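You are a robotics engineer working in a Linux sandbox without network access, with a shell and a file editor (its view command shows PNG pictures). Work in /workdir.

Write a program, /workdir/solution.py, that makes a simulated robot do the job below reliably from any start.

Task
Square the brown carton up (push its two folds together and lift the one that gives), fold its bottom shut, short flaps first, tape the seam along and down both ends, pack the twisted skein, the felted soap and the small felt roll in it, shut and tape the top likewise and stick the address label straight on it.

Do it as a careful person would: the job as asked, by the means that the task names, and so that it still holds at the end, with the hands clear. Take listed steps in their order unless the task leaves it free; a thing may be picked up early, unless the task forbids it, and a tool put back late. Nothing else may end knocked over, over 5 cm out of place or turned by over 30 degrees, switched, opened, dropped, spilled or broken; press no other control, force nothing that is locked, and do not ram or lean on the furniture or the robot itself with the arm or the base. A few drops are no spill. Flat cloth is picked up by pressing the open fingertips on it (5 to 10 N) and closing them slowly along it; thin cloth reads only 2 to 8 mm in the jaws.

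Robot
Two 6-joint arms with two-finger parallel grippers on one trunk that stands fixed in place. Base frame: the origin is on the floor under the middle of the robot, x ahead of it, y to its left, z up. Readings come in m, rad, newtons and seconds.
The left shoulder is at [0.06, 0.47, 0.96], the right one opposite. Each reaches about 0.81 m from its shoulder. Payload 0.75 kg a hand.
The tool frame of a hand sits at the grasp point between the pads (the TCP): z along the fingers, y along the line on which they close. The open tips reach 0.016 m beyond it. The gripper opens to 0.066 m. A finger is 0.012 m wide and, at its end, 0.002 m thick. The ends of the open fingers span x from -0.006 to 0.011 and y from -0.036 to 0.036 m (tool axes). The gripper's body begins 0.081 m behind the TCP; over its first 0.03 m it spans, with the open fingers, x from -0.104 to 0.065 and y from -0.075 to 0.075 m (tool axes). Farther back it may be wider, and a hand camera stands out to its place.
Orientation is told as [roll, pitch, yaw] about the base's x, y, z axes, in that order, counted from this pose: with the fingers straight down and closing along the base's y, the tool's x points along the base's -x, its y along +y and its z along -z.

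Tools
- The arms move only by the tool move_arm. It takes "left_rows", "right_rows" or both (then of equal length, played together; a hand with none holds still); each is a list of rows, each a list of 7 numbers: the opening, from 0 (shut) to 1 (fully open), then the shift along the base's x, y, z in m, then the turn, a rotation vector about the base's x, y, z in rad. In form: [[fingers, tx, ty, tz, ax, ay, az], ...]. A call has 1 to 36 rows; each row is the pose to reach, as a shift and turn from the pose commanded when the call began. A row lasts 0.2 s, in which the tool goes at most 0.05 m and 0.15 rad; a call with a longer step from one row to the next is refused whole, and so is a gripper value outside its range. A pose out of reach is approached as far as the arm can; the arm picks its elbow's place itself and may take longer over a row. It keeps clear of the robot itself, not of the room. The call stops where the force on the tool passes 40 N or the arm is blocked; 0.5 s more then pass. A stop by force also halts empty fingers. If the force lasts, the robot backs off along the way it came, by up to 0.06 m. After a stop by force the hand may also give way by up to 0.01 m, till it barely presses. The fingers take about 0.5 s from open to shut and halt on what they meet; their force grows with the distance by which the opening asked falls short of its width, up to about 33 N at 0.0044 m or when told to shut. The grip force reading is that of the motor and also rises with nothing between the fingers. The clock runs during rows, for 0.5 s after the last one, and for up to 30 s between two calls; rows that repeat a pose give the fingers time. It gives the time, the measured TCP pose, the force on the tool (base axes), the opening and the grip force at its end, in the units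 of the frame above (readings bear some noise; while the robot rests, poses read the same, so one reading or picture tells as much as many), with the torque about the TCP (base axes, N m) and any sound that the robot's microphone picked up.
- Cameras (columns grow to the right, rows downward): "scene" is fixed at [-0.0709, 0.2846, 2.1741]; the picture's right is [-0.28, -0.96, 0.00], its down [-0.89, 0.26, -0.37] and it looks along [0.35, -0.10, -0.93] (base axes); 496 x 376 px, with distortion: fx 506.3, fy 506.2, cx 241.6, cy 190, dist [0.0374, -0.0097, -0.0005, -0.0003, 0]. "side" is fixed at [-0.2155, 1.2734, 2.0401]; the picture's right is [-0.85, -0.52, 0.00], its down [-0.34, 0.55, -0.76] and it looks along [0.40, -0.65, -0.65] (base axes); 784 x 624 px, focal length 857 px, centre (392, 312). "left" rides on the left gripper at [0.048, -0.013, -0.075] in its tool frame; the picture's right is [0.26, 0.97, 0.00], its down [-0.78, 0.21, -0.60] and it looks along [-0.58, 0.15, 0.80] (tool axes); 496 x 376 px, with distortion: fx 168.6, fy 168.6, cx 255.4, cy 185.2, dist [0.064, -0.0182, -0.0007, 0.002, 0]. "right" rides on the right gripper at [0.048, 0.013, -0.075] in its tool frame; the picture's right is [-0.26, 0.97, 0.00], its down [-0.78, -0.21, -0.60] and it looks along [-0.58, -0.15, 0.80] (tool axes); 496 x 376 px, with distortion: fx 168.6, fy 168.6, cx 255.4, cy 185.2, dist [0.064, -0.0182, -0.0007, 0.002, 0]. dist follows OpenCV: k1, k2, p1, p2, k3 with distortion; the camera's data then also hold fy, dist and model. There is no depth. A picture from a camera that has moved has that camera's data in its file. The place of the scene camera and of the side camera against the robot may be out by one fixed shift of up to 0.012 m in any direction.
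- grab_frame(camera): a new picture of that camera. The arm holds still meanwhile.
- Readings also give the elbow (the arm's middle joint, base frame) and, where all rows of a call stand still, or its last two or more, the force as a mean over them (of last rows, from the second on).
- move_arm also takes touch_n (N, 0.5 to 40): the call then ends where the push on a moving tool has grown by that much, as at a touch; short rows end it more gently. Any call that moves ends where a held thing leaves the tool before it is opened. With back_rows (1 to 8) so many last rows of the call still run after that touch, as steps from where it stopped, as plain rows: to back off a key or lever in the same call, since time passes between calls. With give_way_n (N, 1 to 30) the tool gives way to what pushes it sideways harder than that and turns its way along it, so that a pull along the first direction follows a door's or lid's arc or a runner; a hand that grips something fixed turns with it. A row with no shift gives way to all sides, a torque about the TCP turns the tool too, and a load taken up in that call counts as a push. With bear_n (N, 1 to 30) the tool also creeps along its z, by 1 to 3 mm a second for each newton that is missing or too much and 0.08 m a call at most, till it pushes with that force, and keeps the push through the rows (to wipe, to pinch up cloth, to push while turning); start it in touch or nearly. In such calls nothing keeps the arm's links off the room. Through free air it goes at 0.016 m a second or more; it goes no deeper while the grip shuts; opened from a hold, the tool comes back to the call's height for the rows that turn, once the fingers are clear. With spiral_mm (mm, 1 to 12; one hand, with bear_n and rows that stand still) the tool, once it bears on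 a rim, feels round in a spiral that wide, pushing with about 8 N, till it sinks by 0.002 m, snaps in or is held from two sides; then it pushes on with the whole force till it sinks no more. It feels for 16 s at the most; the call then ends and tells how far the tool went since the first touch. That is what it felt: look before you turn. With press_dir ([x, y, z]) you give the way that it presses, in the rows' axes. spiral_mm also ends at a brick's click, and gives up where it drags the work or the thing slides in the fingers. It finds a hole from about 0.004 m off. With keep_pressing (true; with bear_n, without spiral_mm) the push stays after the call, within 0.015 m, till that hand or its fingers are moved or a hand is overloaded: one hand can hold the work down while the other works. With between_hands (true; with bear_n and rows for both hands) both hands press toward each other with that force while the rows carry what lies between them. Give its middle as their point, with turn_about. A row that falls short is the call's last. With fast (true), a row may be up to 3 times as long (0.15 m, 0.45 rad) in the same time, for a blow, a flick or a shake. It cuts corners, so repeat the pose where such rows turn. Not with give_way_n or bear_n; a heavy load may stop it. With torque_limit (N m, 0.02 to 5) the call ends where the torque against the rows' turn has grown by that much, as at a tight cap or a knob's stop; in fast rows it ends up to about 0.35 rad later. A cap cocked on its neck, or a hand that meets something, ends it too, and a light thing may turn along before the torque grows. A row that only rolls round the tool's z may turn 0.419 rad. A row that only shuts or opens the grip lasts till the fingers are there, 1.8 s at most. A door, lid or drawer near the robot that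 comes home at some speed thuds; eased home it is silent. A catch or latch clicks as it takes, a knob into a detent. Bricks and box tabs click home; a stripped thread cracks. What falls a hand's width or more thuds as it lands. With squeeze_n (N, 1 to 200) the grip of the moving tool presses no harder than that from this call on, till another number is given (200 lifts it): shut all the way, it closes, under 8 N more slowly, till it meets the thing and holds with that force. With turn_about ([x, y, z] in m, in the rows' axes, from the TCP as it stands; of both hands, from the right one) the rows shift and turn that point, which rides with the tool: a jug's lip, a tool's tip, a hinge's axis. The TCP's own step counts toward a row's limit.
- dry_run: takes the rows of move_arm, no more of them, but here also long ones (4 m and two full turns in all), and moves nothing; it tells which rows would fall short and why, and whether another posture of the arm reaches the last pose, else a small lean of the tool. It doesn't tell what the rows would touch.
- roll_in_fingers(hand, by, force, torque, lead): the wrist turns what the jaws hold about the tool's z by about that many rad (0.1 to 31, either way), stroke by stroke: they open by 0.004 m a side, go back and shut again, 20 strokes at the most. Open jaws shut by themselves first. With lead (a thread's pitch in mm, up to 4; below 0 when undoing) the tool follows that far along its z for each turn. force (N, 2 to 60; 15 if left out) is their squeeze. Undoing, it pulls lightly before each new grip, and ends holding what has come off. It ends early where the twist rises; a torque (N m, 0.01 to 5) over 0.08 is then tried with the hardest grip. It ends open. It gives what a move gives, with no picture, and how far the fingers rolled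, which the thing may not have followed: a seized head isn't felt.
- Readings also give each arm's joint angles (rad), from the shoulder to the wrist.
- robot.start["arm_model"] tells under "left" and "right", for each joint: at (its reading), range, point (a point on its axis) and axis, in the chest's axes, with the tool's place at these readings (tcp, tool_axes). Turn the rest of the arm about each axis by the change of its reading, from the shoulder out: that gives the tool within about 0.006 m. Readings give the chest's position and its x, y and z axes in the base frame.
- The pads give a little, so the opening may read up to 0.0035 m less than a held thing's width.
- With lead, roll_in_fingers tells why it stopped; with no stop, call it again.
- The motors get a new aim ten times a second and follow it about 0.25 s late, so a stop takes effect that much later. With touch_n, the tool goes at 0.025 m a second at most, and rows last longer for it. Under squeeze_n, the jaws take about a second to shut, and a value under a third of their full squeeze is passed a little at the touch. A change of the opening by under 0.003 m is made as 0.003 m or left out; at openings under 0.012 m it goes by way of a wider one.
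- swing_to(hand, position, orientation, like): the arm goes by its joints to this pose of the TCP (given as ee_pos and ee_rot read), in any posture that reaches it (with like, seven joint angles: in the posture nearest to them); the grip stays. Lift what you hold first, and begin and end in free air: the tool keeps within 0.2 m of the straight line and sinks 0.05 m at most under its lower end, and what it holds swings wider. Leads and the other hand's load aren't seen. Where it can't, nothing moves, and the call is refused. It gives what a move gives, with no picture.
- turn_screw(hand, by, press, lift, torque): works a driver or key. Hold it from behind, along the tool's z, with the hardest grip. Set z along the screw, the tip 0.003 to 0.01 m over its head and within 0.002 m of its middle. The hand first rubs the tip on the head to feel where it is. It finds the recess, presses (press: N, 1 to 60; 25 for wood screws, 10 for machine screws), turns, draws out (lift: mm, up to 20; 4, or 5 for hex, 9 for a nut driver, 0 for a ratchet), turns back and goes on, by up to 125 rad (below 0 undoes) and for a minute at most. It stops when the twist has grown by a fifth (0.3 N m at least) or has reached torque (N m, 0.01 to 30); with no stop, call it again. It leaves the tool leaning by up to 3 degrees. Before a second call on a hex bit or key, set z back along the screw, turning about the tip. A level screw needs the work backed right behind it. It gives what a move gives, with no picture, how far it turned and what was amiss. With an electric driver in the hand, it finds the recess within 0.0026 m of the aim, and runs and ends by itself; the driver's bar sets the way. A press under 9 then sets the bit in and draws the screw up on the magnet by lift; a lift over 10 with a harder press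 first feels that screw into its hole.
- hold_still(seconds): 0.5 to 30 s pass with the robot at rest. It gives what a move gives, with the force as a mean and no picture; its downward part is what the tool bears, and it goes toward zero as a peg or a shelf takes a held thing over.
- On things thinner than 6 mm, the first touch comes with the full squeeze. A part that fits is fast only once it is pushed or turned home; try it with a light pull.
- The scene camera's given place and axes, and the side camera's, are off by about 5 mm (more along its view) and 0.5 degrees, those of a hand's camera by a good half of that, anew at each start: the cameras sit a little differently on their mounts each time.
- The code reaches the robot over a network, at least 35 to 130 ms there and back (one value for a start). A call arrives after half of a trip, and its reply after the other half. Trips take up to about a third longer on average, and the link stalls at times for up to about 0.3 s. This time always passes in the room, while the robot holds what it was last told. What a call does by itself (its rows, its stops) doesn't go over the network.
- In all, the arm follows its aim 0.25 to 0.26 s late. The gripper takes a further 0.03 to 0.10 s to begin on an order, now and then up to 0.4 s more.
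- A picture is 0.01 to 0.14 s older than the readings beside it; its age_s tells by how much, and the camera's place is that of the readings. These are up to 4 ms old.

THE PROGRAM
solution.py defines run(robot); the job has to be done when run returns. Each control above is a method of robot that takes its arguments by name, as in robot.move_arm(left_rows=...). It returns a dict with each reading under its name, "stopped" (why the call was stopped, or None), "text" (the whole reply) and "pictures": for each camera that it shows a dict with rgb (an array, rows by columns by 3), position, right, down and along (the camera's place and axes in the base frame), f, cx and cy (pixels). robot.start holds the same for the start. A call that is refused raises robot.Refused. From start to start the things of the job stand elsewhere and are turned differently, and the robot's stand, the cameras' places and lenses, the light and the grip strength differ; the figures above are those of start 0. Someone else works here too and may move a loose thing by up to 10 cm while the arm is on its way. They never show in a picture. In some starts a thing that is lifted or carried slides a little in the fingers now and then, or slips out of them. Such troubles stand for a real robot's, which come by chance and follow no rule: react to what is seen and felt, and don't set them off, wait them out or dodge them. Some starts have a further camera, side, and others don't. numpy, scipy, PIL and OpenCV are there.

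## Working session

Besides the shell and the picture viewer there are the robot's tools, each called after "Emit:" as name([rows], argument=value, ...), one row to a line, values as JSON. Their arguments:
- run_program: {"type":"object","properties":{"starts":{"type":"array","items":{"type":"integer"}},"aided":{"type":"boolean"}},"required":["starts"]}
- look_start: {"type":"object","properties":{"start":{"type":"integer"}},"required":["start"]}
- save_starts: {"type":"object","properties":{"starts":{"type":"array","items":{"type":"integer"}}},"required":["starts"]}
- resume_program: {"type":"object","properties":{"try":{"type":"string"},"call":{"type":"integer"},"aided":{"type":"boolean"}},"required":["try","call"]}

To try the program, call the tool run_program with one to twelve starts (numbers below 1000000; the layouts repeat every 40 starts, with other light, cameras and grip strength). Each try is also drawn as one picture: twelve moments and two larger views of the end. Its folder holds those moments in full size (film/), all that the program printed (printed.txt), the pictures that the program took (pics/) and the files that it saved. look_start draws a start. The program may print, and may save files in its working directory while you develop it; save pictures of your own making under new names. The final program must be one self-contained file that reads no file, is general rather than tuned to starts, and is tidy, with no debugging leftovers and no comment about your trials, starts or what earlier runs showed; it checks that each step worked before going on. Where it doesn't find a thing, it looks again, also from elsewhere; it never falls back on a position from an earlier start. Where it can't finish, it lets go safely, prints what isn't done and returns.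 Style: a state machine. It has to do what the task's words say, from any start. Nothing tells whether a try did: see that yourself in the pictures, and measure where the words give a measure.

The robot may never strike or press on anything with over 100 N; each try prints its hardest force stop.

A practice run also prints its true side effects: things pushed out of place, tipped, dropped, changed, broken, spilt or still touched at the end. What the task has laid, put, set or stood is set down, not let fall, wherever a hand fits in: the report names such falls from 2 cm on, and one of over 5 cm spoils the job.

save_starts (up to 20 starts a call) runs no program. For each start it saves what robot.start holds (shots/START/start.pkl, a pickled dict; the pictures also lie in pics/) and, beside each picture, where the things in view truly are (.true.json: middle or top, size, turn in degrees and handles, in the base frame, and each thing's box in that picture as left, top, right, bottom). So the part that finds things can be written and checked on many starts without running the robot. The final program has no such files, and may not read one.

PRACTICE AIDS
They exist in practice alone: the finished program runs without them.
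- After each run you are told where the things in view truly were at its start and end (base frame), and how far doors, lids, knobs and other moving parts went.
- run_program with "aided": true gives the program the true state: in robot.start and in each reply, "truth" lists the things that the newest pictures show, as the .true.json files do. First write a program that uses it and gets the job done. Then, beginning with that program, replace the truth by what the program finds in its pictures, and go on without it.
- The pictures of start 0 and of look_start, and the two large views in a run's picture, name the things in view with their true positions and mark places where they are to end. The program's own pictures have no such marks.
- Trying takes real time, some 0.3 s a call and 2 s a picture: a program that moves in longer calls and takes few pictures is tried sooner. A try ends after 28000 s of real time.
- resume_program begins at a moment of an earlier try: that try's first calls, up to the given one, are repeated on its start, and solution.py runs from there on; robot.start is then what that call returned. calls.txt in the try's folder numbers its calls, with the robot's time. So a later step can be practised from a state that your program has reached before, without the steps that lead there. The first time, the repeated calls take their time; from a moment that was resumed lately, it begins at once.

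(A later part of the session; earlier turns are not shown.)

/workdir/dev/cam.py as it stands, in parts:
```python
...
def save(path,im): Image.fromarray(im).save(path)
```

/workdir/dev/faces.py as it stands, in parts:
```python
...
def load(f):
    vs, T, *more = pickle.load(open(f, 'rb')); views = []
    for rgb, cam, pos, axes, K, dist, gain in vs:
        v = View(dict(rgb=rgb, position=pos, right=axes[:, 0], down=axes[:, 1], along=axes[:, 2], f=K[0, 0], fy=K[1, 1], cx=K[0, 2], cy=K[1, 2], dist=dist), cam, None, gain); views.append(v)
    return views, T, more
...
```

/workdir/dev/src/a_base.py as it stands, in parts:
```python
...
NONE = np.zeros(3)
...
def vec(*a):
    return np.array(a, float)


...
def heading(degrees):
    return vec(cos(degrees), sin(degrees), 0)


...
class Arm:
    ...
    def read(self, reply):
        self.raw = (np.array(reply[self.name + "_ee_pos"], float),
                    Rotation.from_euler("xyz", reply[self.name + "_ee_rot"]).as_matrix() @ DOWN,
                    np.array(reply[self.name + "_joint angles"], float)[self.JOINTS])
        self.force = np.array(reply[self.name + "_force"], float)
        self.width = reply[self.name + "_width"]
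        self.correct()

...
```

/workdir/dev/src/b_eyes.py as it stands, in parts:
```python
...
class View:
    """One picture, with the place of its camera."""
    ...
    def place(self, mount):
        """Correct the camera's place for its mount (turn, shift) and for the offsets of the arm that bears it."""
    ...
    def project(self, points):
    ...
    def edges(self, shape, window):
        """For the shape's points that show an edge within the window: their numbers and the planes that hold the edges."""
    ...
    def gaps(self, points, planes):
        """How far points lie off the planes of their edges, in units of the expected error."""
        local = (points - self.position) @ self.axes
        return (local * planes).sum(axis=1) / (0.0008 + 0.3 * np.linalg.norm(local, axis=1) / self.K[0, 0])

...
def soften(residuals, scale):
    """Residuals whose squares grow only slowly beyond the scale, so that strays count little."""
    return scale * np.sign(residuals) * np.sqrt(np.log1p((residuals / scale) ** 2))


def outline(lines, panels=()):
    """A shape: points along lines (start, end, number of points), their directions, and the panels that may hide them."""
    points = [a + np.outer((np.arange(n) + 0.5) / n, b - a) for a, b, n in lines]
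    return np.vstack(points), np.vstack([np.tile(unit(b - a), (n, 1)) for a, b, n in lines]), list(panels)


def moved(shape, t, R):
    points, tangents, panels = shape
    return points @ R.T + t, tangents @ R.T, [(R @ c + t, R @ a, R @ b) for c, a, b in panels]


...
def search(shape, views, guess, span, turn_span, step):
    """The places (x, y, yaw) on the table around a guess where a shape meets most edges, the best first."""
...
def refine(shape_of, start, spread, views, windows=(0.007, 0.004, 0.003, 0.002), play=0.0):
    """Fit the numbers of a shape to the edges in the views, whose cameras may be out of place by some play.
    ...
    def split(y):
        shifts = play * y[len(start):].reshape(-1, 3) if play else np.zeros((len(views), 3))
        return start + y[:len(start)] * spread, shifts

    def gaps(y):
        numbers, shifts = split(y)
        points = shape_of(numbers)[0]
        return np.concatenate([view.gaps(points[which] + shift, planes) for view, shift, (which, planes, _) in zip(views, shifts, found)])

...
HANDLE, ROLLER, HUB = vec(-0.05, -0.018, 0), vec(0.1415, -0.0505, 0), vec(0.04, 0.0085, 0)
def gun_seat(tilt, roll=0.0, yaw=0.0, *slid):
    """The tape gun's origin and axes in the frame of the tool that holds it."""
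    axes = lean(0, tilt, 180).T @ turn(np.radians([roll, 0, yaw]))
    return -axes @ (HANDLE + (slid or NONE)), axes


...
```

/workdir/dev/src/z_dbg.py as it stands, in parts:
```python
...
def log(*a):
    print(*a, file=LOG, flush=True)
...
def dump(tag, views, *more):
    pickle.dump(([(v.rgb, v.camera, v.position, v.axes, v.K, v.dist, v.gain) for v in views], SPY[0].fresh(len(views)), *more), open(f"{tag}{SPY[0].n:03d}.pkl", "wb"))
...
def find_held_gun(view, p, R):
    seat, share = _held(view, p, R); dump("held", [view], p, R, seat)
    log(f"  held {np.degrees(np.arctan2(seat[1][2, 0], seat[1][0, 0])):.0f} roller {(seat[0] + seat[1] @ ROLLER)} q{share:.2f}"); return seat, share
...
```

```bash
cd /workdir && cat dev/src/z_dbg.py && ls runs/118_start13 | head -50 && cat dev/mk.sh && ls tmp | tail -40
```

```text
# ---------------------------------------------------------------- development aids
import pickle, time, os, glob, traceback, json
np.set_printoptions(precision=3, suppress=True, linewidth=200)
CFG = json.load(open("/workdir/tmp/cfg.json"))
LOG = open("log.txt", "w")
def log(*a):
    print(*a, file=LOG, flush=True)
SAID = collections.Counter()
def say(*a):
    kind = str(a[0]).split()[0]; SAID[kind] += 1
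    if SAID[kind] <= CFG.get("lines", 3) or kind == "File": print(*a)
    log(*a)
class Spy:
    Refused = Exception
    def __init__(self, robot):
        self.robot, self.start, self.n, self.truth, self.last, self.Refused = robot, robot.start, 0, {}, robot.start, robot.Refused
    def move_arm(self, **k):
        self.n += 1; self.last = self.robot.move_arm(**k); r = self.last["stopped"]
        if r: (log if "as much as was asked" in r or "left the tool" in r and not (JOB[0].R.holds or "left hand" in r) else say)(f"  STOP {self.n}", r[8:90])
        for line in self.last["text"].split("\n"):
            if "out of reach" in line: log("  FAR", line[:10], line[58:260])
        return self.last
    def swing_to(self, **k):
        self.n += 1; self.last = self.robot.swing_to(**k); log(f" [{self.n} flip {k['hand']}]", self.last["stopped"]); return self.last
    def grab_frame(self, **k):
        self.n += 1; r = self.robot.grab_frame(**k)
        self.truth.update({t["name"]: {**t, "n": self.n} for t in r.get("truth", [])}); return r
    def __getstate__(self):
        return {k: v for k, v in self.__dict__.items() if k in ("n", "truth")}
    def fresh(self, age=3):
        return {k: t for k, t in self.truth.items() if t["n"] > self.n - age}
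_row = Arm.row
def row(self, p, R, gain):
    miss = self.ik(p, R)[1]
    if miss > 0.002:
        self.missed = max(getattr(self, "missed", 0), miss)
    return _row(self, p, R, gain)
Arm.row = row
_go = Hands.go
SHORTS = {"left bottom flap": "lb", "right bottom flap": "rb", "front bottom flap": "fb", "back bottom flap": "bb", "left top flap": "lt", "right top flap": "rt", "front top flap": "ft", "back top flap": "bt", "left wall": "W", "right wall": "W", "back wall": "Wb"}
def peek(hands, cams=None):
    spy = hands.robot; cams = cams or CFG.get("cams", ["scene"]); n0 = spy.n
    for c in cams: spy.grab_frame(camera=c)
    T = spy.fresh(len(cams)); c = T.get("brown carton"); spy.n = n0
    for t in T.values(): t["n"] = n0 - 10
    A = {SHORTS[k[13:]]: round(t["now"], 1) for k, t in T.items() if k[13:] in SHORTS}
    out = " ".join(f"{k}{v}" for k, v in sorted(A.items()) if v) + (f" c {c['centre']} {c['yaw']:.0f} t{c.get('tilt')}" if c else "")
    for name in CFG.get("things", []):
        t = T.get(NAMES[name]); out += f" {name} {t['centre']} {t['yaw']:.0f} t{t.get('tilt')}" if t else ""
    t, job = T.get("teal tape gun"), JOB[0]
    if t and c and hands.R.holds == "gun" and job.seat:
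        G = hands.R.R @ job.seat[1]; a, b = unit(G @ vec(-0.093, -0.018, 0)), unit(np.subtract(t["handles"][0], t["centre"]))
        G = turn(np.cross(a, b)) @ G; r = t["centre"] + G @ ROLLER; mid, yaw = true_middle(T, job.carton); e = heading(yaw)
        out += f" ROLLER {(1000 * vec((r - mid) @ e, (r - mid) @ heading(yaw + 90), r[2] - job.carton.top[2])).round()} psi {wrap(math.degrees(math.atan2(G[2, 0], -G[:, 0] @ e)) + 180) - 180:.0f} err {((hands.R.p + hands.R.R @ job.roller - r) * 1000).round()} axis {np.degrees(G[:, 2] @ e):.1f} {np.degrees(G[2, 2]):.1f}"
    log("      ", out); return T
JOB = [None]
def true_middle(T, carton):
    c, e = np.array(T["brown carton"]["centre"]), heading(T["brown carton"]["yaw"])
    n = np.cross(Z, e); n *= np.sign(n @ (carton.middle - c))
    return c + 0.072 * n, carton.yaw + wrap(T["brown carton"]["yaw"] - carton.yaw, 180)
def go(self, ways, *a, **k):
    import sys
    f = sys._getframe(1); where = f"{f.f_code.co_name}:{f.f_lineno}"
    if f.f_code.co_name in CFG.get("peek", []):
        ways = {x: [w] if isinstance(w, tuple) else list(w) for x, w in ways.items()}; n = max(map(len, ways.values())); m = CFG.get("every", 1)
        for i in range(0, n, m):
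            go1(self, {x: w[min(i, len(w) - 1):i + m] for x, w in ways.items()}, where, *a, **{**k, "free": k.get("free") and i + m >= n}); peek(self)
    else:
        go1(self, ways, where, *a, **k)
def go1(self, ways, where, *a, **k):
    n = len(self.heard)
    r = None
    try:
        _go(self, ways, *a, **k)
    except Stopped as ex:
        r = ex
    log(f" [{self.robot.n} {self.robot.last['time_s']:.0f}s {where}]", *(f"{x.name[0]} {x.tip} e{((x.p - x.aim[0]) * 1000).round().astype(int)} r{np.degrees(norm(rotvec(x.R @ x.aim[1].T))):.0f} F{x.force.round().astype(int)} w{x.width}" + (f" T{norm(self.robot.last['right_wrist_torque']):.2f} g{self.robot.last['right_gripper_force']:.0f}" if x.holds == "gun" else "") for x in ways))
    for x in ways:
        if getattr(x, "missed", 0):
            (say if x.missed > 0.008 else log)(f"  REACH {where} {x.name} short {x.missed:.3f} to {x.aim[0]} q {x.aim_q.round(2)}"); x.missed = 0.0
        if norm(x.q - x.aim_q) > 0.5:
            say(f"  OFF {self.robot.n} {where} {x.name} q {x.q.round(2)} aim {x.aim_q.round(2)}")
    if self.heard[n:]:
        log("   heard", self.heard[n:][:200])
    if r:
        log("  ^ raised in", where); raise r
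Hands.go = go
_choose = Hands.choose
def choose(self, arm, *a, **k):
    r = _choose(self, arm, *a, **k); (say if r[2] > 3.5 else log)(f"  choose {arm.name}", [round(float(v), 3) for v in r[0]], r[1].round(1), f"{r[2]:.2f}"); return r
Hands.choose = choose
SPY = [None]
def dump(tag, views, *more):
    pickle.dump(([(v.rgb, v.camera, v.position, v.axes, v.K, v.dist, v.gain) for v in views], SPY[0].fresh(len(views)), *more), open(f"{tag}{SPY[0].n:03d}.pkl", "wb"))
def carton_error(c, numbers, T):
    k = Carton(c.pose, 0, 0, 0); k.numbers = numbers; out = []
    for f in range(4):
        m = k.crease(f)[0]
        t = min((t for n, t in T.items() if n.endswith("flap")), key=lambda t: norm(m - t["pivot"]), default=None)
        out.append("?" if not t or norm(m - t["pivot"]) > 0.045 else f"{'{:.0f},{:.0f},{:.0f}'.format(*((m - t['pivot']) * 1000))}@{numbers[4 + f]:.0f}/{t['now']:.0f}")
    return " ".join(out)
_fit = Carton.fit
def fit(self, views, span, doubt=()):
    t0 = time.process_time(); numbers, share = _fit(self, views, span, doubt)
    if self.pose == "lying": dump("fit", views, self.pose, self.numbers.copy(), span, doubt, numbers)
    log(f"  fit {SPY[0].n} {self.pose} {numbers[0]:.3f} {numbers[1]:.3f} {numbers[2]:.0f} sh{numbers[3]:.0f} q{share:.2f}", carton_error(self, numbers, SPY[0].fresh()), f"{time.process_time() - t0:.0f}s")
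    return numbers, share
Carton.fit = fit
_find_carton = find_carton
def find_carton(cartons, views, flaps, widest):
    numbers, share, c = _find_carton(cartons, views, flaps, widest); e = carton_error(c, numbers, SPY[0].fresh())
    dump("fit", views, c.pose, c.numbers.copy(), widest, flaps, numbers)
    bad = share < 0.72 or SPY[0].truth and ("?" in e or any(max(map(abs, v[:3])) > 14 or abs(v[3] - v[4]) > 14 and min(v[3:]) < 82 for v in (list(map(float, re.split("[,@/]", w))) for w in e.split())))
    (say if CFG.get("fits") or bad else log)(f"  FIT {SPY[0].n} {c.pose[:3]} {numbers[0]:.3f} {numbers[1]:.3f} {numbers[2]:.0f} sh{numbers[3]:.0f} q{share:.2f}", e if SPY[0].truth else numbers[4:].round())
    return numbers, share, c
_find_flat = find_flat
def find_flat(views, *a):
    p, share = _find_flat(views, *a); t = SPY[0].fresh(len(views)).get("brown carton")
    log("  flat", p, f"{share:.2f}", t and (t["centre"], t["yaw"])); return p, share
NAMES = dict(skein='twisted skein', roll='small felt roll', soap='felted soap', gun='teal tape gun', label='address label')
_spot = spot
_tape_shown = Carton.tape_shown
def tape_shown(self, views):
    import sys
    if sys._getframe(1).f_code.co_name == "fit": return _tape_shown(self, views)
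    r = _tape_shown(self, views); dump("tape", views, self.pose, self.numbers); (log if r.min() > 0.25 else say)("  tape", r.round(2)); return r
Carton.tape_shown = tape_shown
_init = Trouble.__init__
def init(self, *a):
    _init(self, *a); log("  TROUBLE", *a)
Trouble.__init__ = init
_watch = Job.watch
def watch(self, *a, **k):
    _watch(self, *a, **k); c = self.carton
    if len(a) < 2: log("  tips", *(((x.tip - c.top) @ rot(Z, c.yaw) * 1000).round() for x in (self.L, self.R) if x not in a))
Job.watch = watch
def spot(name, views, *a, **k):
    p, score = _spot(name, views, *a, **k); t = SPY[0].fresh(len(views) * 2).get(NAMES[name])
    if len(views) < 5: dump("spot", views, name, a, p)
    log("  spot", name, p, f"{score:.2f}", t and f"err {((p[:2] - t['centre'][:2]) * 1000).round()} {wrap(p[2] - t['yaw'] - 90 * (name == 'label'), 180):.0f}"); return p, score
_held = find_held_gun
def find_held_gun(view, p, R):
    seat, share = _held(view, p, R); dump("held", [view], p, R, seat)
    log(f"  held {np.degrees(np.arctan2(seat[1][2, 0], seat[1][0, 0])):.0f} roller {(seat[0] + seat[1] @ ROLLER)} q{share:.2f}"); return seat, share
def key(r):
    return np.r_[r["left_ee_pos"], r["right_ee_pos"], r["left_ee_rot"], r["right_ee_rot"], r["time_s"] * 0.002]
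def run(robot):
    spy = SPY[0] = Spy(robot); job, state = Job(spy), "survey"; JOB[0] = job
    if robot.start["time_s"] > 1:
        f = min(sorted(glob.glob("/workdir/runs/*/state*.key"), reverse=True), key=lambda f: round(norm(np.loadtxt(f) - key(robot.start)), 3))
        state, old = unpack(open(f[:-3] + "pkl", "rb").read()); print("resumed", f[14:], state, f"{norm(np.loadtxt(f) - key(robot.start)):.3f}")
        if norm(np.loadtxt(f) - key(robot.start)) > 0.05: return
        state = CFG.get("as", {}).get(state, state)
        spy.n, spy.truth = old.hands.robot.n, old.hands.robot.truth; old.hands.robot = spy
        for x in (old.L, old.R): x.__dict__.setdefault("way_back", None)
        if "taped" not in old.__dict__: old.taped = set(CFG.get("taped", []))
        old.go = old.hands.go; old.hands.heard = ''; job.__dict__.update(old.__dict__)
    trail, seen = [], {}
    try:
        while state != "done":
            open(f"state{spy.n:03d}.pkl", "wb").write(pack((state, job))); np.savetxt(f"state{spy.n:03d}.key", key(spy.last))
            log("==", state, spy.n); trail.append(f"{state.replace('fold_', '')}@{spy.n}"); seen[state] = seen.get(state, 0) + 1
            if not hasattr(job, state) or seen[state] > CFG.get('max', 5) or state == CFG.get("stop") and seen[state] >= CFG.get("nth", 1) and len(trail) > 1:
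                break
            state = job.step(state)
    except Exception:
        say("".join(traceback.format_exc().splitlines(True)[-4:]))
    print(" ".join(trail), "->", state)
import io
CLASSES = dict(Job=Job, Hands=Hands, Arm=Arm, Eyes=Eyes, Carton=Carton, Spy=Spy)
def pack(x):
    class P(pickle.Pickler):
        def persistent_id(self, o):
            return o.__name__ if isinstance(o, type) and o in CLASSES.values() else None
    go_, x[1].go = x[1].go, None
    b = io.BytesIO(); P(b).dump(x); x[1].go = go_; return b.getvalue()
def unpack(b):
    class U(pickle.Unpickler):
        def persistent_load(self, i):
            return CLASSES[i]
    return U(io.BytesIO(b)).load()
_roll_tape = Job.roll_tape
def roll_tape(self, st):
    n = _roll_tape(self, st); log(f" rips{n}"); return n
Job.roll_tape = roll_tape
calls.txt
film
film.png
fit187.pkl
fit191.pkl
fit202.pkl
held160.pkl
held162.pkl
held164.pkl
held166.pkl
held168.pkl
log.txt
pics
printed.txt
solution.py
spot205.pkl
state158.key
state158.pkl
state169.key
state169.pkl
state183.key
state183.pkl
state187.key
state187.pkl
state195.key
state195.pkl
state202.key
state202.pkl
state209.key
state209.pkl
tape195.pkl
#!/bin/bash
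# usage: mk.sh '{"stop":"state"}' [extra.py]  builds the debug program;  mk.sh final   builds the plain one
cd /workdir/dev/src
if [ "$1" = final ]; then cat a_base.py b_eyes.py c_job.py d_run.py > /workdir/solution.py
else echo "$1" > /workdir/tmp/cfg.json; cat a_base.py b_eyes.py c_job.py d_run.py z_dbg.py $2 > /workdir/solution.py; fi
python3 -m py_compile /workdir/solution.py
e4.py
e5.py
f1.py
f2.pkl
f2.py
f3.py
f4.pkl
f5.py
f6.py
final_114.py
fit_left.png
fit_right.png
fitset.pkl
g.py
layouts.png
log.txt
m0.png
m1.png
m1left.npy
m1right.npy
m4left.npy
m4right.npy
mv.py
o4.txt
p1.py
q.py
q2.py
s1.py
src_096
t.py
tips0.png
tips10.png
tips22.png
tips26.png
tips3.png
tips39.png
tips5.png
tips6.png
top.py
u1.py
```

```bash
cd /workdir && head -60 runs/118_start13/log.txt | cut -c1-220; cat dev/ov.py; ls dev
```

```text
== tape 158
  choose right [] [ 0.7  0.4  1.1  0.5  0.6 -0.7] 0.49
 [159 279s travel:519] r [ 0.545 -0.019  1.148] e[-1  0  2] r1 F[-9 -7 -8] w0.0216 T0.26 g29
  held 26 roller [0.175 0.035 0.084] q0.70
 [161 283s roll_tape:1729] r [ 0.586 -0.043  1.062] e[0 0 3] r1 F[ 1  1 -1] w0.0216 T0.09 g29
       W87.2 Wb92.8 bb90.3 bt0.2 fb90.3 ft13.2 lb90.0 lt-0.9 rb90.0 c [0.368, -0.015, 0.86] -31 t89 ROLLER [145.   0. -36.] psi -83 err [-1.  3.  3.] axis -0.6 -0.9
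 rips0
  held 26 roller [0.176 0.035 0.084] q0.73
 [163 284s roll_tape:1729] r [ 0.562 -0.023  1.051] e[-14  14  -6] r4 F[14  5 -4] w0.0221 T0.77 g29
   heard  rip
       W87.2 Wb92.8 bb90.3 bt0.2 fb90.3 ft13.2 lb90.0 lt-0.9 rb90.0 c [0.368, -0.015, 0.86] -31 t89 ROLLER [123.   1. -51.] psi -86 err [-10.   7.   6.] axis 2.5 -0.2
 rips1
  held 23 roller [0.181 0.027 0.076] q0.71
 [165 287s roll_tape:1729] r [ 0.53  -0.002  1.097] e[-16  17  -8] r5 F[12  4 -5] w0.0227 T0.59 g29
   heard  rip
       W87.2 Wb92.8 bb90.3 bt0.2 fb90.3 ft13.2 lb90.0 lt-0.9 rb90.0 c [0.368, -0.015, 0.86] -31 t89 ROLLER [125.   5. -11.] psi -97 err [-13.   5.   4.] axis 3.5 -0.6
  held 20 roller [0.186 0.022 0.066] q0.70
 [167 292s roll_tape:1729] r [0.45  0.038 1.118] e[-2 -1  3] r1 F[ 4  8 -1] w0.0216 T0.28 g29
   heard  rip
       W87.2 Wb92.8 bb90.3 bt0.2 fb90.3 ft13.2 lb90.0 lt-0.9 c [0.368, -0.015, 0.86] -31 t89 ROLLER [80.  9. 11.] psi -111 err [  6. -12.   5.] axis 1.1 -3.3
  held 12 roller [0.191 0.037 0.041] q0.68
  FAR right hand  row 4 (row 4: the arm can't take that pose from this posture; short by 0.004 m and 0.035 rad)
  TROUBLE right hand out of reach, approached as far as the arm can: row 4 (row 4: the arm can't take that pose from this posture; short by 0.004 m and 0.035 rad)
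 [169 293s roll_tape:1729] r [0.437 0.045 1.115] e[0 0 0] r0 F[ 2  4 -1] w0.0216 T0.27 g29
  ^ raised in roll_tape:1729
== recover 169
 [170 295s free_hands:1169] r [0.459 0.023 1.114] e[ 0 -1  0] r2 F[ 5  8 -5] w0.0216 T0.16 g29
  OFF 170 free_hands:1169 right q [ 0.89  0.26  1.54 -0.16  0.03 -0.26] aim [ 0.88  0.27  1.54 -1.84 -0.03  1.39]
 [171 296s free_hands:1171] r [ 0.431 -0.018  1.108] e[ 3 -3 -6] r3 F[ 8  8 -3] w0.0216 T0.22 g29
  OFF 171 free_hands:1171 right q [ 0.88  0.11  1.75  0.11 -0.   -0.57] aim [ 0.88  0.11  1.76 -0.46 -0.06  0.  ]
  FAR right hand  row 1 (row 1: the arm can't take that pose from this posture; short by 0.007 m and 0.052 rad)
 [172 297s settle:403] r [ 0.431 -0.018  1.108] e[ 3 -4 -6] r3 F[ 7  7 -2] w0.0216 T0.26 g29
  OFF 172 settle:403 right q [ 0.88  0.11  1.75  0.12 -0.   -0.58] aim [ 0.88  0.11  1.76 -0.46 -0.06  0.  ]
  FAR right hand  row 1 (row 1: the arm can't take that pose from this posture; short by 0.006 m and 0.035 rad)
 [173 298s settle:403] r [ 0.431 -0.018  1.108] e[ 3 -4 -6] r3 F[ 6  7 -3] w0.0216 T0.24 g29
  OFF 173 settle:403 right q [ 0.88  0.11  1.75  0.15 -0.   -0.61] aim [ 0.88  0.11  1.76 -0.46 -0.06  0.  ]
  FAR right hand  row 1 (row 1: the arm can't take that pose from this posture; short by 0.006 m and 0.035 rad)
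 [174 299s settle:403] r [ 0.432 -0.019  1.108] e[ 4 -4 -6] r3 F[ 6  6 -4] w0.0216 T0.29 g29
  OFF 174 settle:403 right q [ 0.88  0.11  1.75  0.17 -0.   -0.63] aim [ 0.88  0.11  1.76 -0.46 -0.06  0.  ]
  choose right [] [ 0.7  0.6  1.3 -0.3  0.9 -2.5] 0.29
 [175 300s travel:514] r [ 0.431 -0.019  1.109] e[ 3 -4 -5] r3 F[ 7  6 -2] w0.0216 T0.30 g29
  OFF 175 travel:514 right q [ 0.88  0.11  1.75  0.18 -0.   -0.64] aim [ 0.88  0.11  1.76 -0.45 -0.06  0.  ]
 [176 flip right] None
 [177 305s travel:519] r [ 0.539 -0.151  0.875] e[-3 -2 -6] r1 F[-8 -7 -5] w0.0216 T0.24 g29
 [178 308s put_back:1154] r [ 0.543 -0.15   0.756] e[1 0 2] r0 F[ 0 -2  0] w0.0218 T0.38 g29
 [179 310s jaws:392] r [ 0.543 -0.148  0.756] e[1 1 2] r0 F[-2 -2  1] w0.0655
 [180 312s put_back:1157] r [ 0.541 -0.151  0.882] e[-1 -2  0] r0 F[ 0  0 -4] w0.0655
 [181 313s jaws:392] l [0.344 0.076 0.916] e[1 0 1] r0 F[1 0 3] w0.0655
 [182 314s let_go:1451] l [0.325 0.086 0.969] e[-1 -1  1] r0 F[ 0  0 -5] w0.0655
 [183 317s free_hands:1171] l [0.304 0.117 1.087] e[-1  0  1] r0 F[ 1  0 -4] w0.0655
== inspect 183
 [184 322s travel:519] l [0.361 0.217 1.106] e[-2  0  3] r0 F[-2  1 -3] w0.0655 r [ 0.363 -0.121  1.103] e[1 1 1] r1 F[6 6 3] w0.0655
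  fit 187 bottom up 0.410 0.055 -30 sh-3 q0.88 -1,2,-0@96/90 -0,2,-0@90/90 -1,2,-0@96/90 -2,2,-0@86/90 1s
  FIT 187 bot 0.410 0.055 -30 sh-3 q0.88 -1,2,-0@96/90 -0,2,-0@90/90 -1,2,-0@96/90 -2,2,-0@86/90
== check_tape 187
 [188 324s travel:519] l [0.364 0.223 1.105] e[ 0 -1  3] r0 F[ 4 -2  2] w0.0655 r [ 0.364 -0.116  1.102] e[ 0 -2  0] r1 F[-5 -6 -3] w0.0655
  fit 191 bottom up 0.409 0.055 -30 sh-3 q0.88 -1,2,-0@96/90 -0,2,-0@90/90 -1,3,-0@96/90 -2,3,-0@86/90 1s
  FIT 191 bot 0.409 0.055 -30 sh-3 q0.88 -1,2,-0@96/90 -0,2,-0@90/90 -1,3,-0@96/90 -2,3,-0@86/90
 [192 328s travel:519] l [0.292 0.226 1.006] e[1 1 1] r0 F[ 4 -2  1] w0.0655 r [ 0.507 -0.126  1.006] e[0 2 1] r1 F[-14  -6  -4] w0.0655
  tape [ 0.01  0.01 -0.    0.    0.01  0.23  0.5   0.65  0.61  0.02  0.03]
"""ov.py dumps: overlay of fitted carton on the views"""
exec(open('/workdir/dev/faces.py').read().split('if __name__')[0])
def overlay(views, c, numbers, raw=False):
    ims = []
    for v in views:
        pts, tg, panels = c.shape(numbers); px = v.project(pts); seen = v.sees(pts, panels)
        lo, hi = np.clip(px.min(0) - 15, 0, None), np.minimum(px.max(0) + 15, v.rgb.shape[1::-1]); mid = (lo + hi) / 2; size = max(hi - lo); k = 440 / size
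        M = np.array([[k, 0, 220 - k * mid[0]], [0, k, 220 - k * mid[1]]]); im = cv2.warpAffine(v.rgb, M, (440, 440), flags=cv2.INTER_CUBIC)
        if not raw:
            for p in px[seen]: cv2.circle(im, tuple(int(round(x)) for x in M @ (*p, 1)), 1, (0, 255, 255), -1)
        ims.append(im[::-1, ::-1] if v.camera != "scene" else im)
    return np.hstack(ims)
if __name__ == "__main__":
    rows = []
    for f in sys.argv[1:]:
        a, b = f.split('/'); f = f"/workdir/runs/{a.replace('_', '_start')}/fit{b}.pkl"
        views, T, more = load(f); c = Carton(more[0], 0, 0, 0); rows.append(overlay(views, c, more[-1]))
    Image.fromarray(np.vstack(rows)).save('/workdir/tmp/a.png')
ba.py
ba2.py
ba3.py
base.py
c_job_planB.py
cam.py
dbg.py
draw.py
e1.py
e10.py
e11.py
e12.py
e13.py
e14.py
e15.py
e16.py
e17.py
e18.py
e19.py
e2.py
e20.py
e21.py
e22.py
e23.py
e24.py
e25.py
e26.py
e27.py
e28.py
e29.py
e3.py
e30.py
e31.py
e32.py
e33.py
e34.py
e35.py
e36.py
e37.py
e4.py
e5.py
e6.py
e7.py
e8.py
e9.py
ed.py
edge.py
faces.py
fitkp.py
fitkp2.py
fitlib.py
gunlib.py
lay.py
lay2.py
lf.py
lg.sh
mk.sh
mont.py
o1.py
o2.py
o3.py
o4.py
o5.py
o6.py
o7.py
o8.py
off.py
ov.py
pk.sh
plog.py
reach1.py
reach2.py
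reach3.py
rp.sh
sim.py
src
steps1.py
tp.sh
```

```bash
cd /workdir && cat dev/faces.py | head -30; cat > dev/held.py <<'E'
exec(open('/workdir/dev/faces.py').read().split('if __name__')[0])
def gun_shape():
    lines = [(HUB + 0.024 * Z + r * heading(a - 4), HUB + 0.024 * Z + r * heading(a + 4), 1) for r in (0.037, 0.054) for a in range(0, 360, 8)]
    lines += [(vec(-0.11, v, 0.013), vec(-0.021, v, 0.013), 14) for v in (-0.0285, -0.0075)]
    return outline(lines + [(vec(-0.017, -0.025, 0.013), vec(-0.017, -0.011, 0.013), 6)])
def draw(v, p, R, seat):
    im = v.rgb.copy()
    pts = moved(moved(gun_shape(), *seat), p, R)[0]
    for q in v.project(pts): cv2.circle(im, tuple(int(round(x)) for x in q), 1, (255, 0, 255), -1)
    return im
if __name__ == "__main__":
    ims = []
    for f in sys.argv[1:]:
        views, T, (p, R, seat) = load(f); ims.append(draw(views[0], p, R, seat))
    while len(ims) % 3: ims.append(ims[0] * 0)
    Image.fromarray(np.vstack([np.hstack(ims[i:i + 3]) for i in range(0, len(ims), 3)])).save('/workdir/tmp/a.png')
E
python3 dev/held.py runs/118_start13/held*.pkl
```

```text
"""usage: faces.py dump.pkl ... : rectified far wall, top, near wall per view"""
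exec(open('/workdir/dev/off.py').read())
def load(f):
    vs, T, *more = pickle.load(open(f, 'rb')); views = []
    for rgb, cam, pos, axes, K, dist, gain in vs:
        v = View(dict(rgb=rgb, position=pos, right=axes[:, 0], down=axes[:, 1], along=axes[:, 2], f=K[0, 0], fy=K[1, 1], cx=K[0, 2], cy=K[1, 2], dist=dist), cam, None, gain); views.append(v)
    return views, T, more
def unfolded(c, v):
    s = np.arange(-0.21, 0.21, 0.001); y = np.arange(-0.08, 0.08, 0.001)
    P = np.stack(np.broadcast_arrays(np.clip(s, -0.109, 0.109)[None], -y[:, None], -np.maximum(np.abs(s) - 0.109, 0)[None]), -1) @ rot(Z, c.yaw).T + c.top
    px = v.project(P).astype(np.float32); im = cv2.remap(v.rgb, px[..., 0], px[..., 1], cv2.INTER_LINEAR)
    loc = (v.position - c.top) @ rot(Z, c.yaw)
    if loc[0] < 0.115: im[:, s > 0.109] = 0
    if loc[0] > -0.115: im[:, s < -0.109] = 0
    for t in (-0.159, -0.139, 0.139, 0.159): im[:6, np.abs(s - t) < 0.0006] = 255
    return im
if __name__ == "__main__":
    rows = []
    for f in sys.argv[1:]:
        views, T, more = load(f); c = Carton(more[0], 0, 0, 0); c.numbers = more[-1]
        rows.append(np.hstack([unfolded(c, v) for v in views]))
    Image.fromarray(np.vstack(rows)).save('/workdir/tmp/a.png')
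```

View /workdir/tmp/a.png

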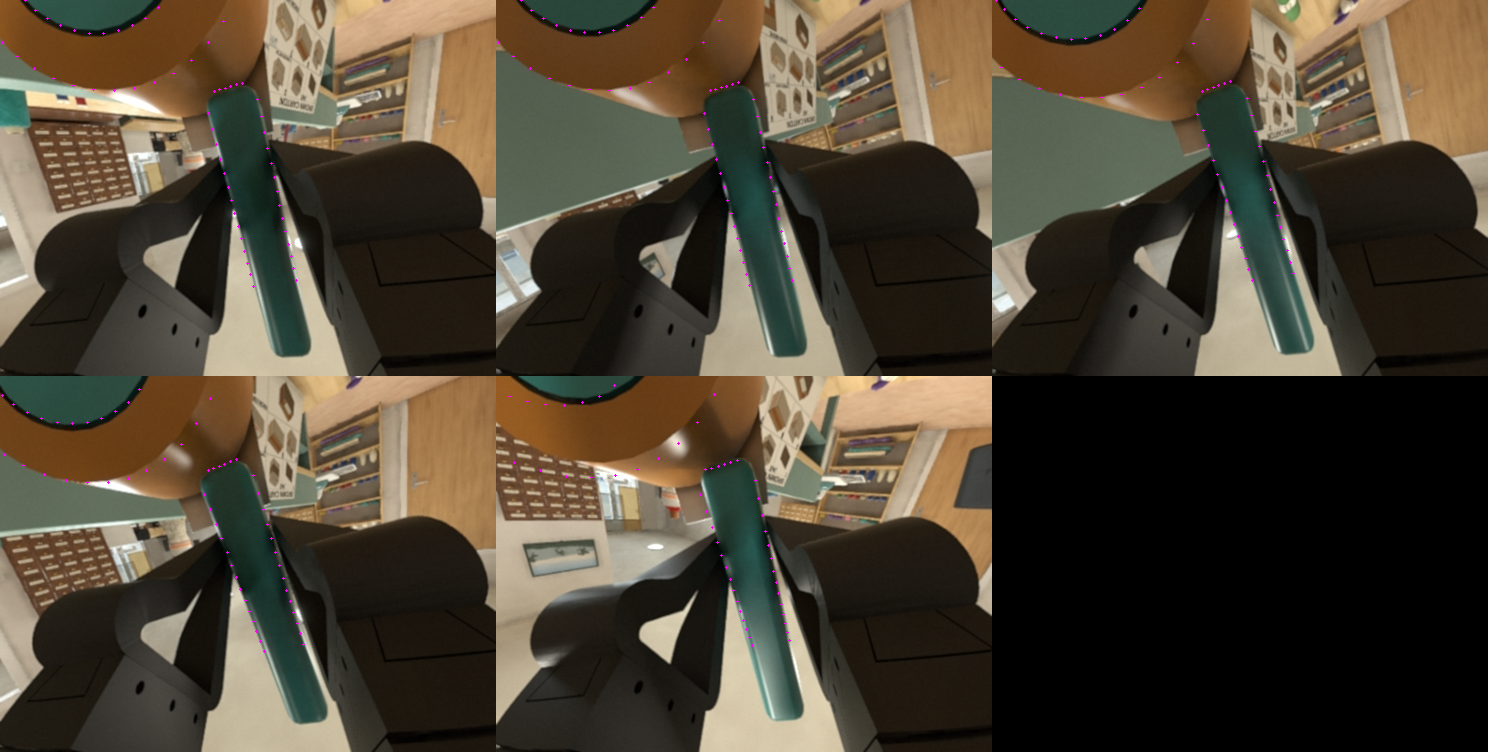

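```bash
cd /workdir && cat > tmp/h1.py <<'E'
import glob, re, sys
for d in sorted(glob.glob('runs/11[3-9]_start*')+glob.glob('runs/1[2-9]?_start*')):
    if int(d[5:8]) < int(sys.argv[1]): continue
    try: L = open(d + '/log.txt').read().split('\n')
    except: continue
    cur = None; out = []; g = ''
    for l in L:
        if l.startswith('=='):
            if cur and cur[1]: out.append(cur)
            cur = [l[3:], []] if l.split()[1] in ('tape', 'right_gun') else None
        elif cur is not None and 'held' in l[:8]:
            cur[1].append(l.split()[1])
        m = re.search(r' g(\d+)', l)
        if m: g = m.group(1)
    print(d[5:], 'g' + g)
    for n, h in out: print('    ', n, ' '.join(h))
E
python3 tmp/h1.py 113
```

```text
113_start7 g
115_start11 g33
     right_gun 155 54 54 35
     tape 160 35 34 34 31 32 20 33 33 33 33 33 22
115_start12 g33
     right_gun 165 41 41
     tape 168 40 41 41 40 40 41 41 41 41 41 42
     right_gun 413 43 44
     tape 416 44 44 44 44 45 44 44 44 46 45 46
115_start13 g29
     right_gun 166 55 55 33
     tape 171 31 28 28 29 30 30 30 30 30 30 34
     right_gun 199 18 34
     tape 202 34 35 33 31 30 32 32 32 32 32 19
     right_gun 226 39 33
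     tape 229 36 34 35 34 29 33 36 32 20 27 33 22
     right_gun 255 32 24
     tape 258 23 23 25 26 16 13 13 17
     right_gun 276 13
115_start14 g33
     right_gun 196 55 55 30
     tape 201 29 30 28 28 28 30 29 29 31 29 31
     right_gun 470 56 56 34
     tape 476 36 34 34 35 36 36 35 36 36 37 38
115_start8 g32
     right_gun 153 40 40
     tape 156 39 39 39 39 40 39 39 39 40 40 41
115_start9 g33
     right_gun 194 41 41
     tape 197 41 41 41 40 41 41 40 41 41 41 42
     right_gun 447 41 40
     tape 450 40 40 40 41 40 40 40 40 42 41 42
116_start13 g29
     tape 171 31 32 29 28 29 30 30 29 29 30 31
     right_gun 211 17 33
117_start13 g29
     right_gun 153 52 52 26
     tape 158 26 26 23 24 22 23 22 22 25 23 28 23 35 40 42 40 46 15 26 42 23
     right_gun 206 11 53
     tape 209 18 21 25 21 17 15 20 20 20 20 16 29 18 28 29 28 17 28 23 14 23 14
     right_gun 481 56 56 34
     tape 487 35 34 35 35 32 35 35 34 36 34 35 32
117_start15 g28
     right_gun 163 55 55
     tape 166 55 55 55 55 55 55 55 55 55 55 55 57 57
117_start16 g20
     right_gun 208 56 56 45
     tape 213 45 44 43 44 20 34
     right_gun 254 56 56 45
     tape 259 45 44 44 45 44 45 46 45 45 45 48 46 47
117_start17 g29
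     right_gun 147 41 41
     tape 150 41 41 41 41 42 42 41 41 42 42 43 44
     right_gun 413 43 42
     tape 416 43 42 42 43 43 42 43 43 44 43 48 48
117_start19 g32
     right_gun 156 54 54 40
     tape 161 39 38 39 37 39 40 40 40 39 41 41 42 43
     right_gun 423 54 55
     tape 426 55 55 55 55 55 54 54 54 55 55 57 56
117_start48 g24
     right_gun 153 56 56 40
     tape 158 39 39 38 37 38 39 39 39 39 39 42 42
     right_gun 417 57 57 46
     tape 422 45 45 45 46 46 47 48 48 47 47 51 51
118_start13 g29
     tape 158 26 26 23 20 12
```

```bash
cd /workdir && ls runs/117_start17/pics | sed -n 95,125p; cat runs/117_start17/pics/$(ls runs/117_start17/pics | grep right.json | sed -n 30p); sed -n 148,156p runs/117_start17/calls.txt | cut -c1-200; cat dev/off.py
```

```text
120_right.json
120_right.png
121_scene.json
121_scene.png
123_left.json
123_left.png
124_right.json
124_right.png
125_scene.json
125_scene.png
134_left.json
134_left.png
135_right.json
135_right.png
136_scene.json
136_scene.png
144_left.json
144_left.png
145_right.json
145_right.png
146_scene.json
146_scene.png
150_left.json
150_left.png
151_right.json
151_right.png
152_scene.json
152_scene.png
153_left.json
153_left.png
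154_right.json
{"position": [0.4965, -0.1656, 1.081], "right": [-0.7676, 0.5391, 0.3465], "down": [0.3573, -0.0888, 0.9298], "along": [0.532, 0.8375, -0.1244], "f": 168.6, "cx": 255.4, "cy": 185.2, "fy": 168.6, "dist": [0.064, -0.0182, -0.0007, 0.002, 0], "model": "radial", "age_s": 0.09}148 264.9 s grab_frame
149 271.5 s move_arm
150 271.6 s grab_frame
151 274.6 s move_arm
152 274.7 s grab_frame
153 278.5 s move_arm
154 278.6 s grab_frame
155 280.1 s move_arm
156 280.4 s grab_frame
import sys, pickle, time, glob
sys.path.insert(0, '/workdir/dev')
exec(open('/workdir/dev/src/a_base.py').read()); exec(open('/workdir/dev/src/b_eyes.py').read())
import lay
from PIL import Image
np.set_printoptions(precision=1, suppress=True, linewidth=200)
class Fake:
    def __init__(self, start): self.start = start
def survey(s):
    start, log = pickle.load(open(f'/workdir/runs/060_start{s}/survey.pkl', 'rb'))
    h = Hands(Fake(start)); e = Eyes(h); views = []
    for cam, r in log:
        a = {'left': h.L, 'right': h.R}.get(cam)
        if a:
            a.read(start); p0, R0, _ = a.raw; c0 = start['pictures'][cam]; c = r['pictures'][cam]
            A = lambda c: np.column_stack([c[k] for k in ("right", "down", "along")])
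            R = Rotation.from_matrix(A(c) @ A(c0).T @ R0).as_matrix(); p = c['position'] - R @ R0.T @ (c0['position'] - p0)
            a.raw = p, R, max(a.postures(p, R)[0], key=lambda q: q[4])
        views.append(View(r['pictures'][cam], cam, {'left': h.L, 'right': h.R}.get(cam)))
    truth = {t['name']: t for _, r in log for t in r['truth']}
    return h, e, views, {**lay.things(s), **truth}
def calibrated(s):
    h, e, views, T = survey(s)
    h.L.offset, h.L.shift, h.R.offset, h.R.shift, e.mounts = pickle.load(open(f'/workdir/tmp/cal{s}.pkl', 'rb'))
    for v in views: v.place(e.mounts[v.camera])
    e.balance(views, (*T['brown carton']['centre'][:2], T['brown carton']['yaw']))
    return h, e, views, T
```

```bash
cd /workdir && cat > tmp/h2.py <<'E'
exec(open('/workdir/dev/held.py').read().split('if __name__ == "__main__":\n    ims')[0])
import json, os, io
class Any: pass
class U(pickle.Unpickler):
    def persistent_load(self, i): return Any
data = {}
for d in sorted(glob.glob('/workdir/runs/11[57]_start*')):
    job = U(open(sorted(glob.glob(d + '/state*.pkl'))[2], 'rb')).load()[1]
    mount = job.eyes.mounts['right']
    names = {int(f[:3]): f for f in os.listdir(d + '/pics') if f.endswith('.png')}
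    seq = []
    for i, f in sorted(names.items()):
        if 'right' in f and i > 40 and 'left' not in names.get(i - 1, '') and 'scene' not in names.get(i + 1, ''):
            c = json.load(open(f'{d}/pics/{f[:-3]}json')); c['rgb'] = np.array(Image.open(f'{d}/pics/{f}').convert('RGB'))
            A = Rotation.from_matrix(np.array([[-0.26, 0.97, 0.00], [-0.78, -0.21, -0.60], [-0.58, -0.15, 0.80]]).T).as_matrix()
            c.update(position=[0.048, 0.013, -0.075], right=A[:, 0], down=A[:, 1], along=A[:, 2])
            seq.append((c, mount))
    data[d[14:]] = seq; print(d, len(seq), np.degrees(mount[:3]), mount[3:] * 1000)
pickle.dump(data, open('/workdir/tmp/heldset.pkl', 'wb'))
E
python3 tmp/h2.py
cat > tmp/h3.py <<'E'
exec(open('/workdir/dev/held.py').read().split('if __name__ == "__main__":\n    ims')[0])
data = pickle.load(open('/workdir/tmp/heldset.pkl', 'rb'))
def view(k, i):
    c, m = data[k][i]; return View(c, 'right').place(m)
if __name__ == "__main__":
    ims = []
    for k, i in (('117_start17', 4), ('117_start15', 4), ('115_start14', 6), ('117_start16', 7), ('117_start13', 19), ('115_start11', 8)):
        v = view(k, i); seat, q = find_held_gun(v, NONE, np.eye(3)); print(k, i, np.degrees(np.arctan2(seat[1][2, 0], seat[1][0, 0])), q); ims.append(draw(v, NONE, np.eye(3), seat))
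    Image.fromarray(np.vstack([np.hstack(ims[i:i + 3]) for i in range(0, len(ims), 3)])).save('/workdir/tmp/a.png')
E
python3 tmp/h3.py
```

```text
/workdir/runs/115_start11 16 [-0.2 -0.1 -0. ] [-3.5  4.2  1.5]
/workdir/runs/115_start12 28 [-0.3  0.   0. ] [ 0.3  1.  -1.6]
/workdir/runs/115_start13 52 [-0.3  0.2  0.1] [1.5 2.7 1.2]
/workdir/runs/115_start14 30 [-0.1  0.   0. ] [ 0.1  3.8 -2.1]
/workdir/runs/115_start8 14 [-0.2 -0.3 -0.2] [-0.9 -0.9  5.6]
/workdir/runs/115_start9 28 [-0.2 -0.2 -0.1] [-0.3 -1.1  1. ]
/workdir/runs/117_start13 65 [-0.3  0.1  0.1] [1.7 2.8 1.1]
/workdir/runs/117_start15 16 [ 0.1 -0.1 -0.1] [-0.8  0.1  7.9]
/workdir/runs/117_start16 26 [-0.1 -0.  -0.1] [3.6 3.7 5.3]
/workdir/runs/117_start17 30 [-0.1 -0.  -0. ] [-0.4 -2.3  4.8]
/workdir/runs/117_start19 32 [ 0. -0. -0.] [ 2.3 -0.7  5.3]
/workdir/runs/117_start48 32 [0. 0. 0.] [ 0.7 -0.9 -1.3]
117_start17 4 40.7437178699995 0.776595744680851
117_start15 4 55.06448370167905 0.8076923076923077
115_start14 6 27.329141575282154 0.7727272727272727
117_start16 7 19.835916057677306 0.6621621621621622
117_start13 19 19.80743690712977 0.4868421052631579
115_start11 8 33.503938290538066 0.7341772151898734
```

View /workdir/tmp/a.png

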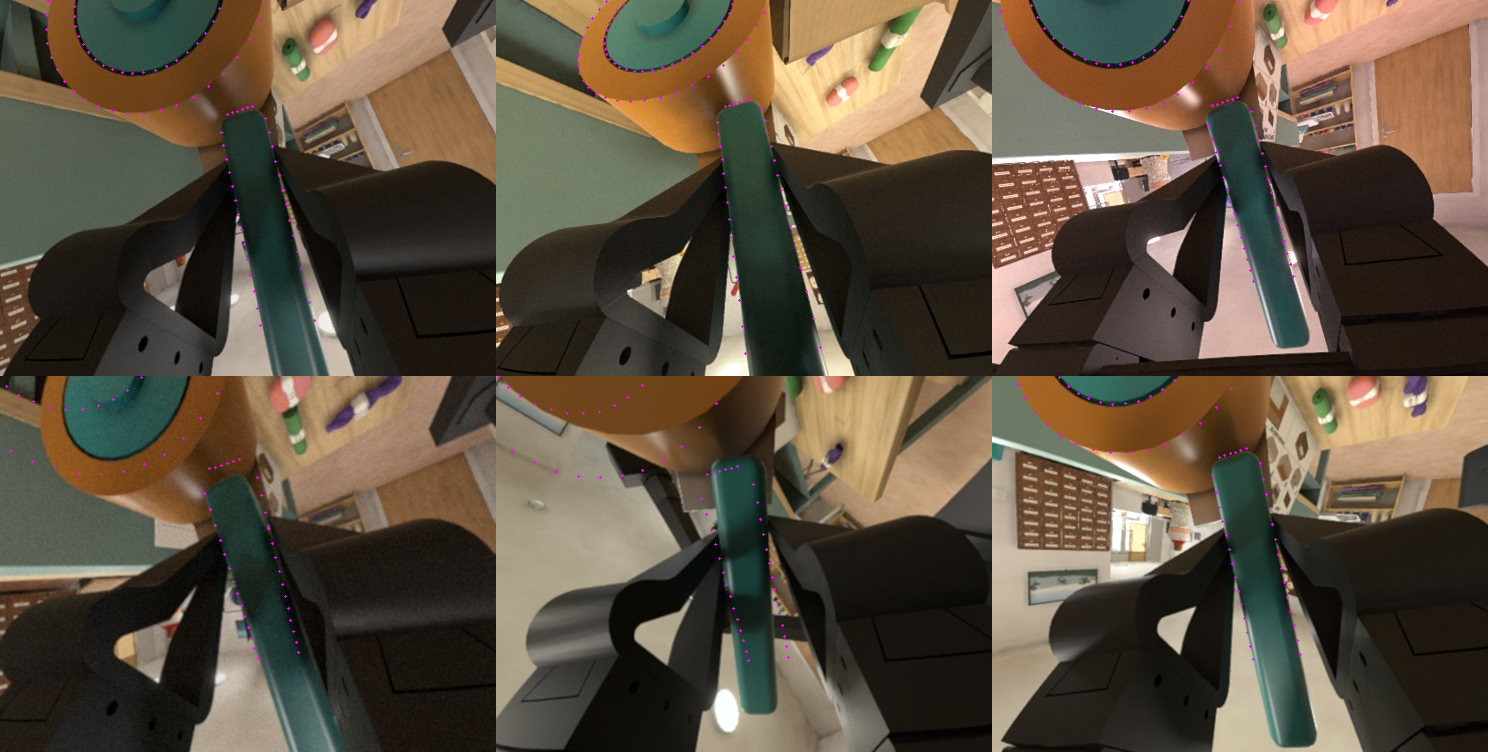

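```bash
cd /workdir && cat > tmp/h4.py <<'E'
exec(open('/workdir/tmp/h3.py').read().split('if __name__ == "__main__":\n    ims')[0])
# fit model dimensions
def shape_of(m):
    r1, r2, z1, z2, hw, hz, x0, x1, hy, z3 = m
    lines = [(HUB + z * Z + r * heading(a - 4), HUB + z * Z + r * heading(a + 4), 1) for r, z, aa in ((r1, z1, range(0, 360, 8)), (r2, z2, range(0, 360, 8)), (r2, z3, range(140, 200, 6))) for a in aa]
    lines += [(vec(x0 + 0.006, hy + v, hz), vec(x1 - 0.004, hy + v, hz), 20) for v in (-hw, hw)]
    return outline(lines + [(vec(x, hy - 0.006, hz), vec(x, hy + 0.006, hz), 6) for x in (x0, x1)])
m = vec(0.037, 0.054, 0.024, 0.024, 0.0105, 0.013, -0.153, -0.017, -0.018, -0.024)
items = []
for k, seq in data.items():
    for i in (1, 2, 3, 4, 8):
        v = view(k, i); v.robot[:] = 0
        x, q = max((refine(lambda x: moved(shape_of(m), *gun_seat(*x)), (t, 0, 0, 0, 0, 0), (8, 3, 3, 0.01, 0.003, 0.005), [v], (0.01, 0.006, 0.004, 0.002, 0.0015)) for t in (30, 40, 52)), key=lambda f: f[1])
        if q > 0.72: items.append([v, x, k, i]); print(k, i, x[:3], x[3:] * 1000, round(q, 2))
for it in range(5):
    found = [v.edges(moved(shape_of(m), *gun_seat(*x)), 0.004 if it < 2 else 0.002) for v, x, *_ in items]
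    S = vec(8, 3, 3, 0.01, 0.003, 0.005)
    def res(y):
        mm = m + 0.003 * y[:10]; sh = shape_of(mm); out = [y[:10]]
        for n, ((v, x, *_), (w, pl, _)) in enumerate(zip(items, found)):
            xx = x + S * y[10 + 6 * n:16 + 6 * n]
            out += [soften(v.gaps(moved(sh, *gun_seat(*xx))[0][w], pl), 1.0), (xx / S)[1:] * 2]
        return np.concatenate(out)
    y = least_squares(res, np.zeros(10 + 6 * len(items)), max_nfev=3).x
    m = m + 0.003 * y[:10]
    for n, item in enumerate(items): item[1] = item[1] + S * y[10 + 6 * n:16 + 6 * n]
    print(m * 1000, np.mean([i[1] for i in items], axis=0) * [1, 1, 1, 1000, 1000, 1000], np.std([i[1] for i in items], axis=0) * [1, 1, 1, 1000, 1000, 1000], flush=True)
E
timeout 570 python3 tmp/h4.py | tail -22
```

```text
117_start16 4 [44.5 -0.2 -0.7] [3.8 0.4 2.7] 0.81
117_start16 8 [32.7 -0.4 -0.6] [1.7 0.2 3.7] 0.81
117_start17 1 [41.2 -0.7 -0.3] [2.  0.8 1.8] 0.8
117_start17 2 [41.7 -0.3 -0.3] [2.3 0.8 1.6] 0.8
117_start17 3 [41.  -0.5 -0.5] [2.2 0.8 1.7] 0.8
117_start17 4 [41.  -0.   1.4] [1.9 1.1 1.8] 0.8
117_start17 8 [41.1  0.1  0.5] [1.1 0.9 2. ] 0.81
117_start19 1 [54.3 -0.4  0.2] [ 0.8  0.8 -0.5] 0.8
117_start19 2 [40.6 -0.3 -0.2] [2.9 1.  0.5] 0.79
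117_start19 3 [39.6 -0.7 -0.7] [3.  1.1 0.8] 0.8
117_start19 4 [39.7 -0.2 -0.5] [2.6 0.9 1.1] 0.8
117_start19 8 [40.8 -0.   0.7] [1.9 1.2 0.5] 0.79
117_start48 1 [55.6  0.   0.1] [ 1.3  0.6 -0.1] 0.82
117_start48 2 [39.9  0.3 -0.2] [2.9 0.6 2. ] 0.8
117_start48 3 [38.8 -1.2 -0.6] [3.  0.9 1.7] 0.83
117_start48 4 [39.3 -0.3 -0.3] [2.7 0.6 2.2] 0.81
117_start48 8 [39.5 -0.1  0.4] [1.8 1.  1.1] 0.81
[  36.4   53.1   23.6   23.6   10.1   13.9 -149.9  -18.4  -18.8  -24.1] [40.4 -0.  -0.1  1.8  0.1 -0. ] [8.8 0.4 0.5 2.5 0.5 1.9]
[  36.2   52.8   23.7   23.8   10.1   14.5 -149.2  -18.5  -19.   -23.7] [40.4 -0.  -0.2  2.2 -0.  -0. ] [8.9 0.4 0.5 2.5 0.5 1.9]
[  36.3   53.    23.5   23.5   10.1   13.8 -149.7  -18.5  -18.9  -23.9] [40.5  0.1 -0.1  1.8 -0.1  0. ] [8.8 0.4 0.5 2.5 0.5 1.9]
[  36.3   53.    23.5   23.5   10.1   13.7 -149.6  -18.5  -18.8  -23.8] [40.6  0.1 -0.   1.7 -0.1  0. ] [8.8 0.4 0.5 2.5 0.5 1.9]
[  36.4   53.    23.5   23.5   10.    13.6 -149.6  -18.5  -18.8  -23.8] [40.6  0.1 -0.   1.6 -0.1 -0. ] [8.8 0.4 0.5 2.5 0.4 1.9]
```

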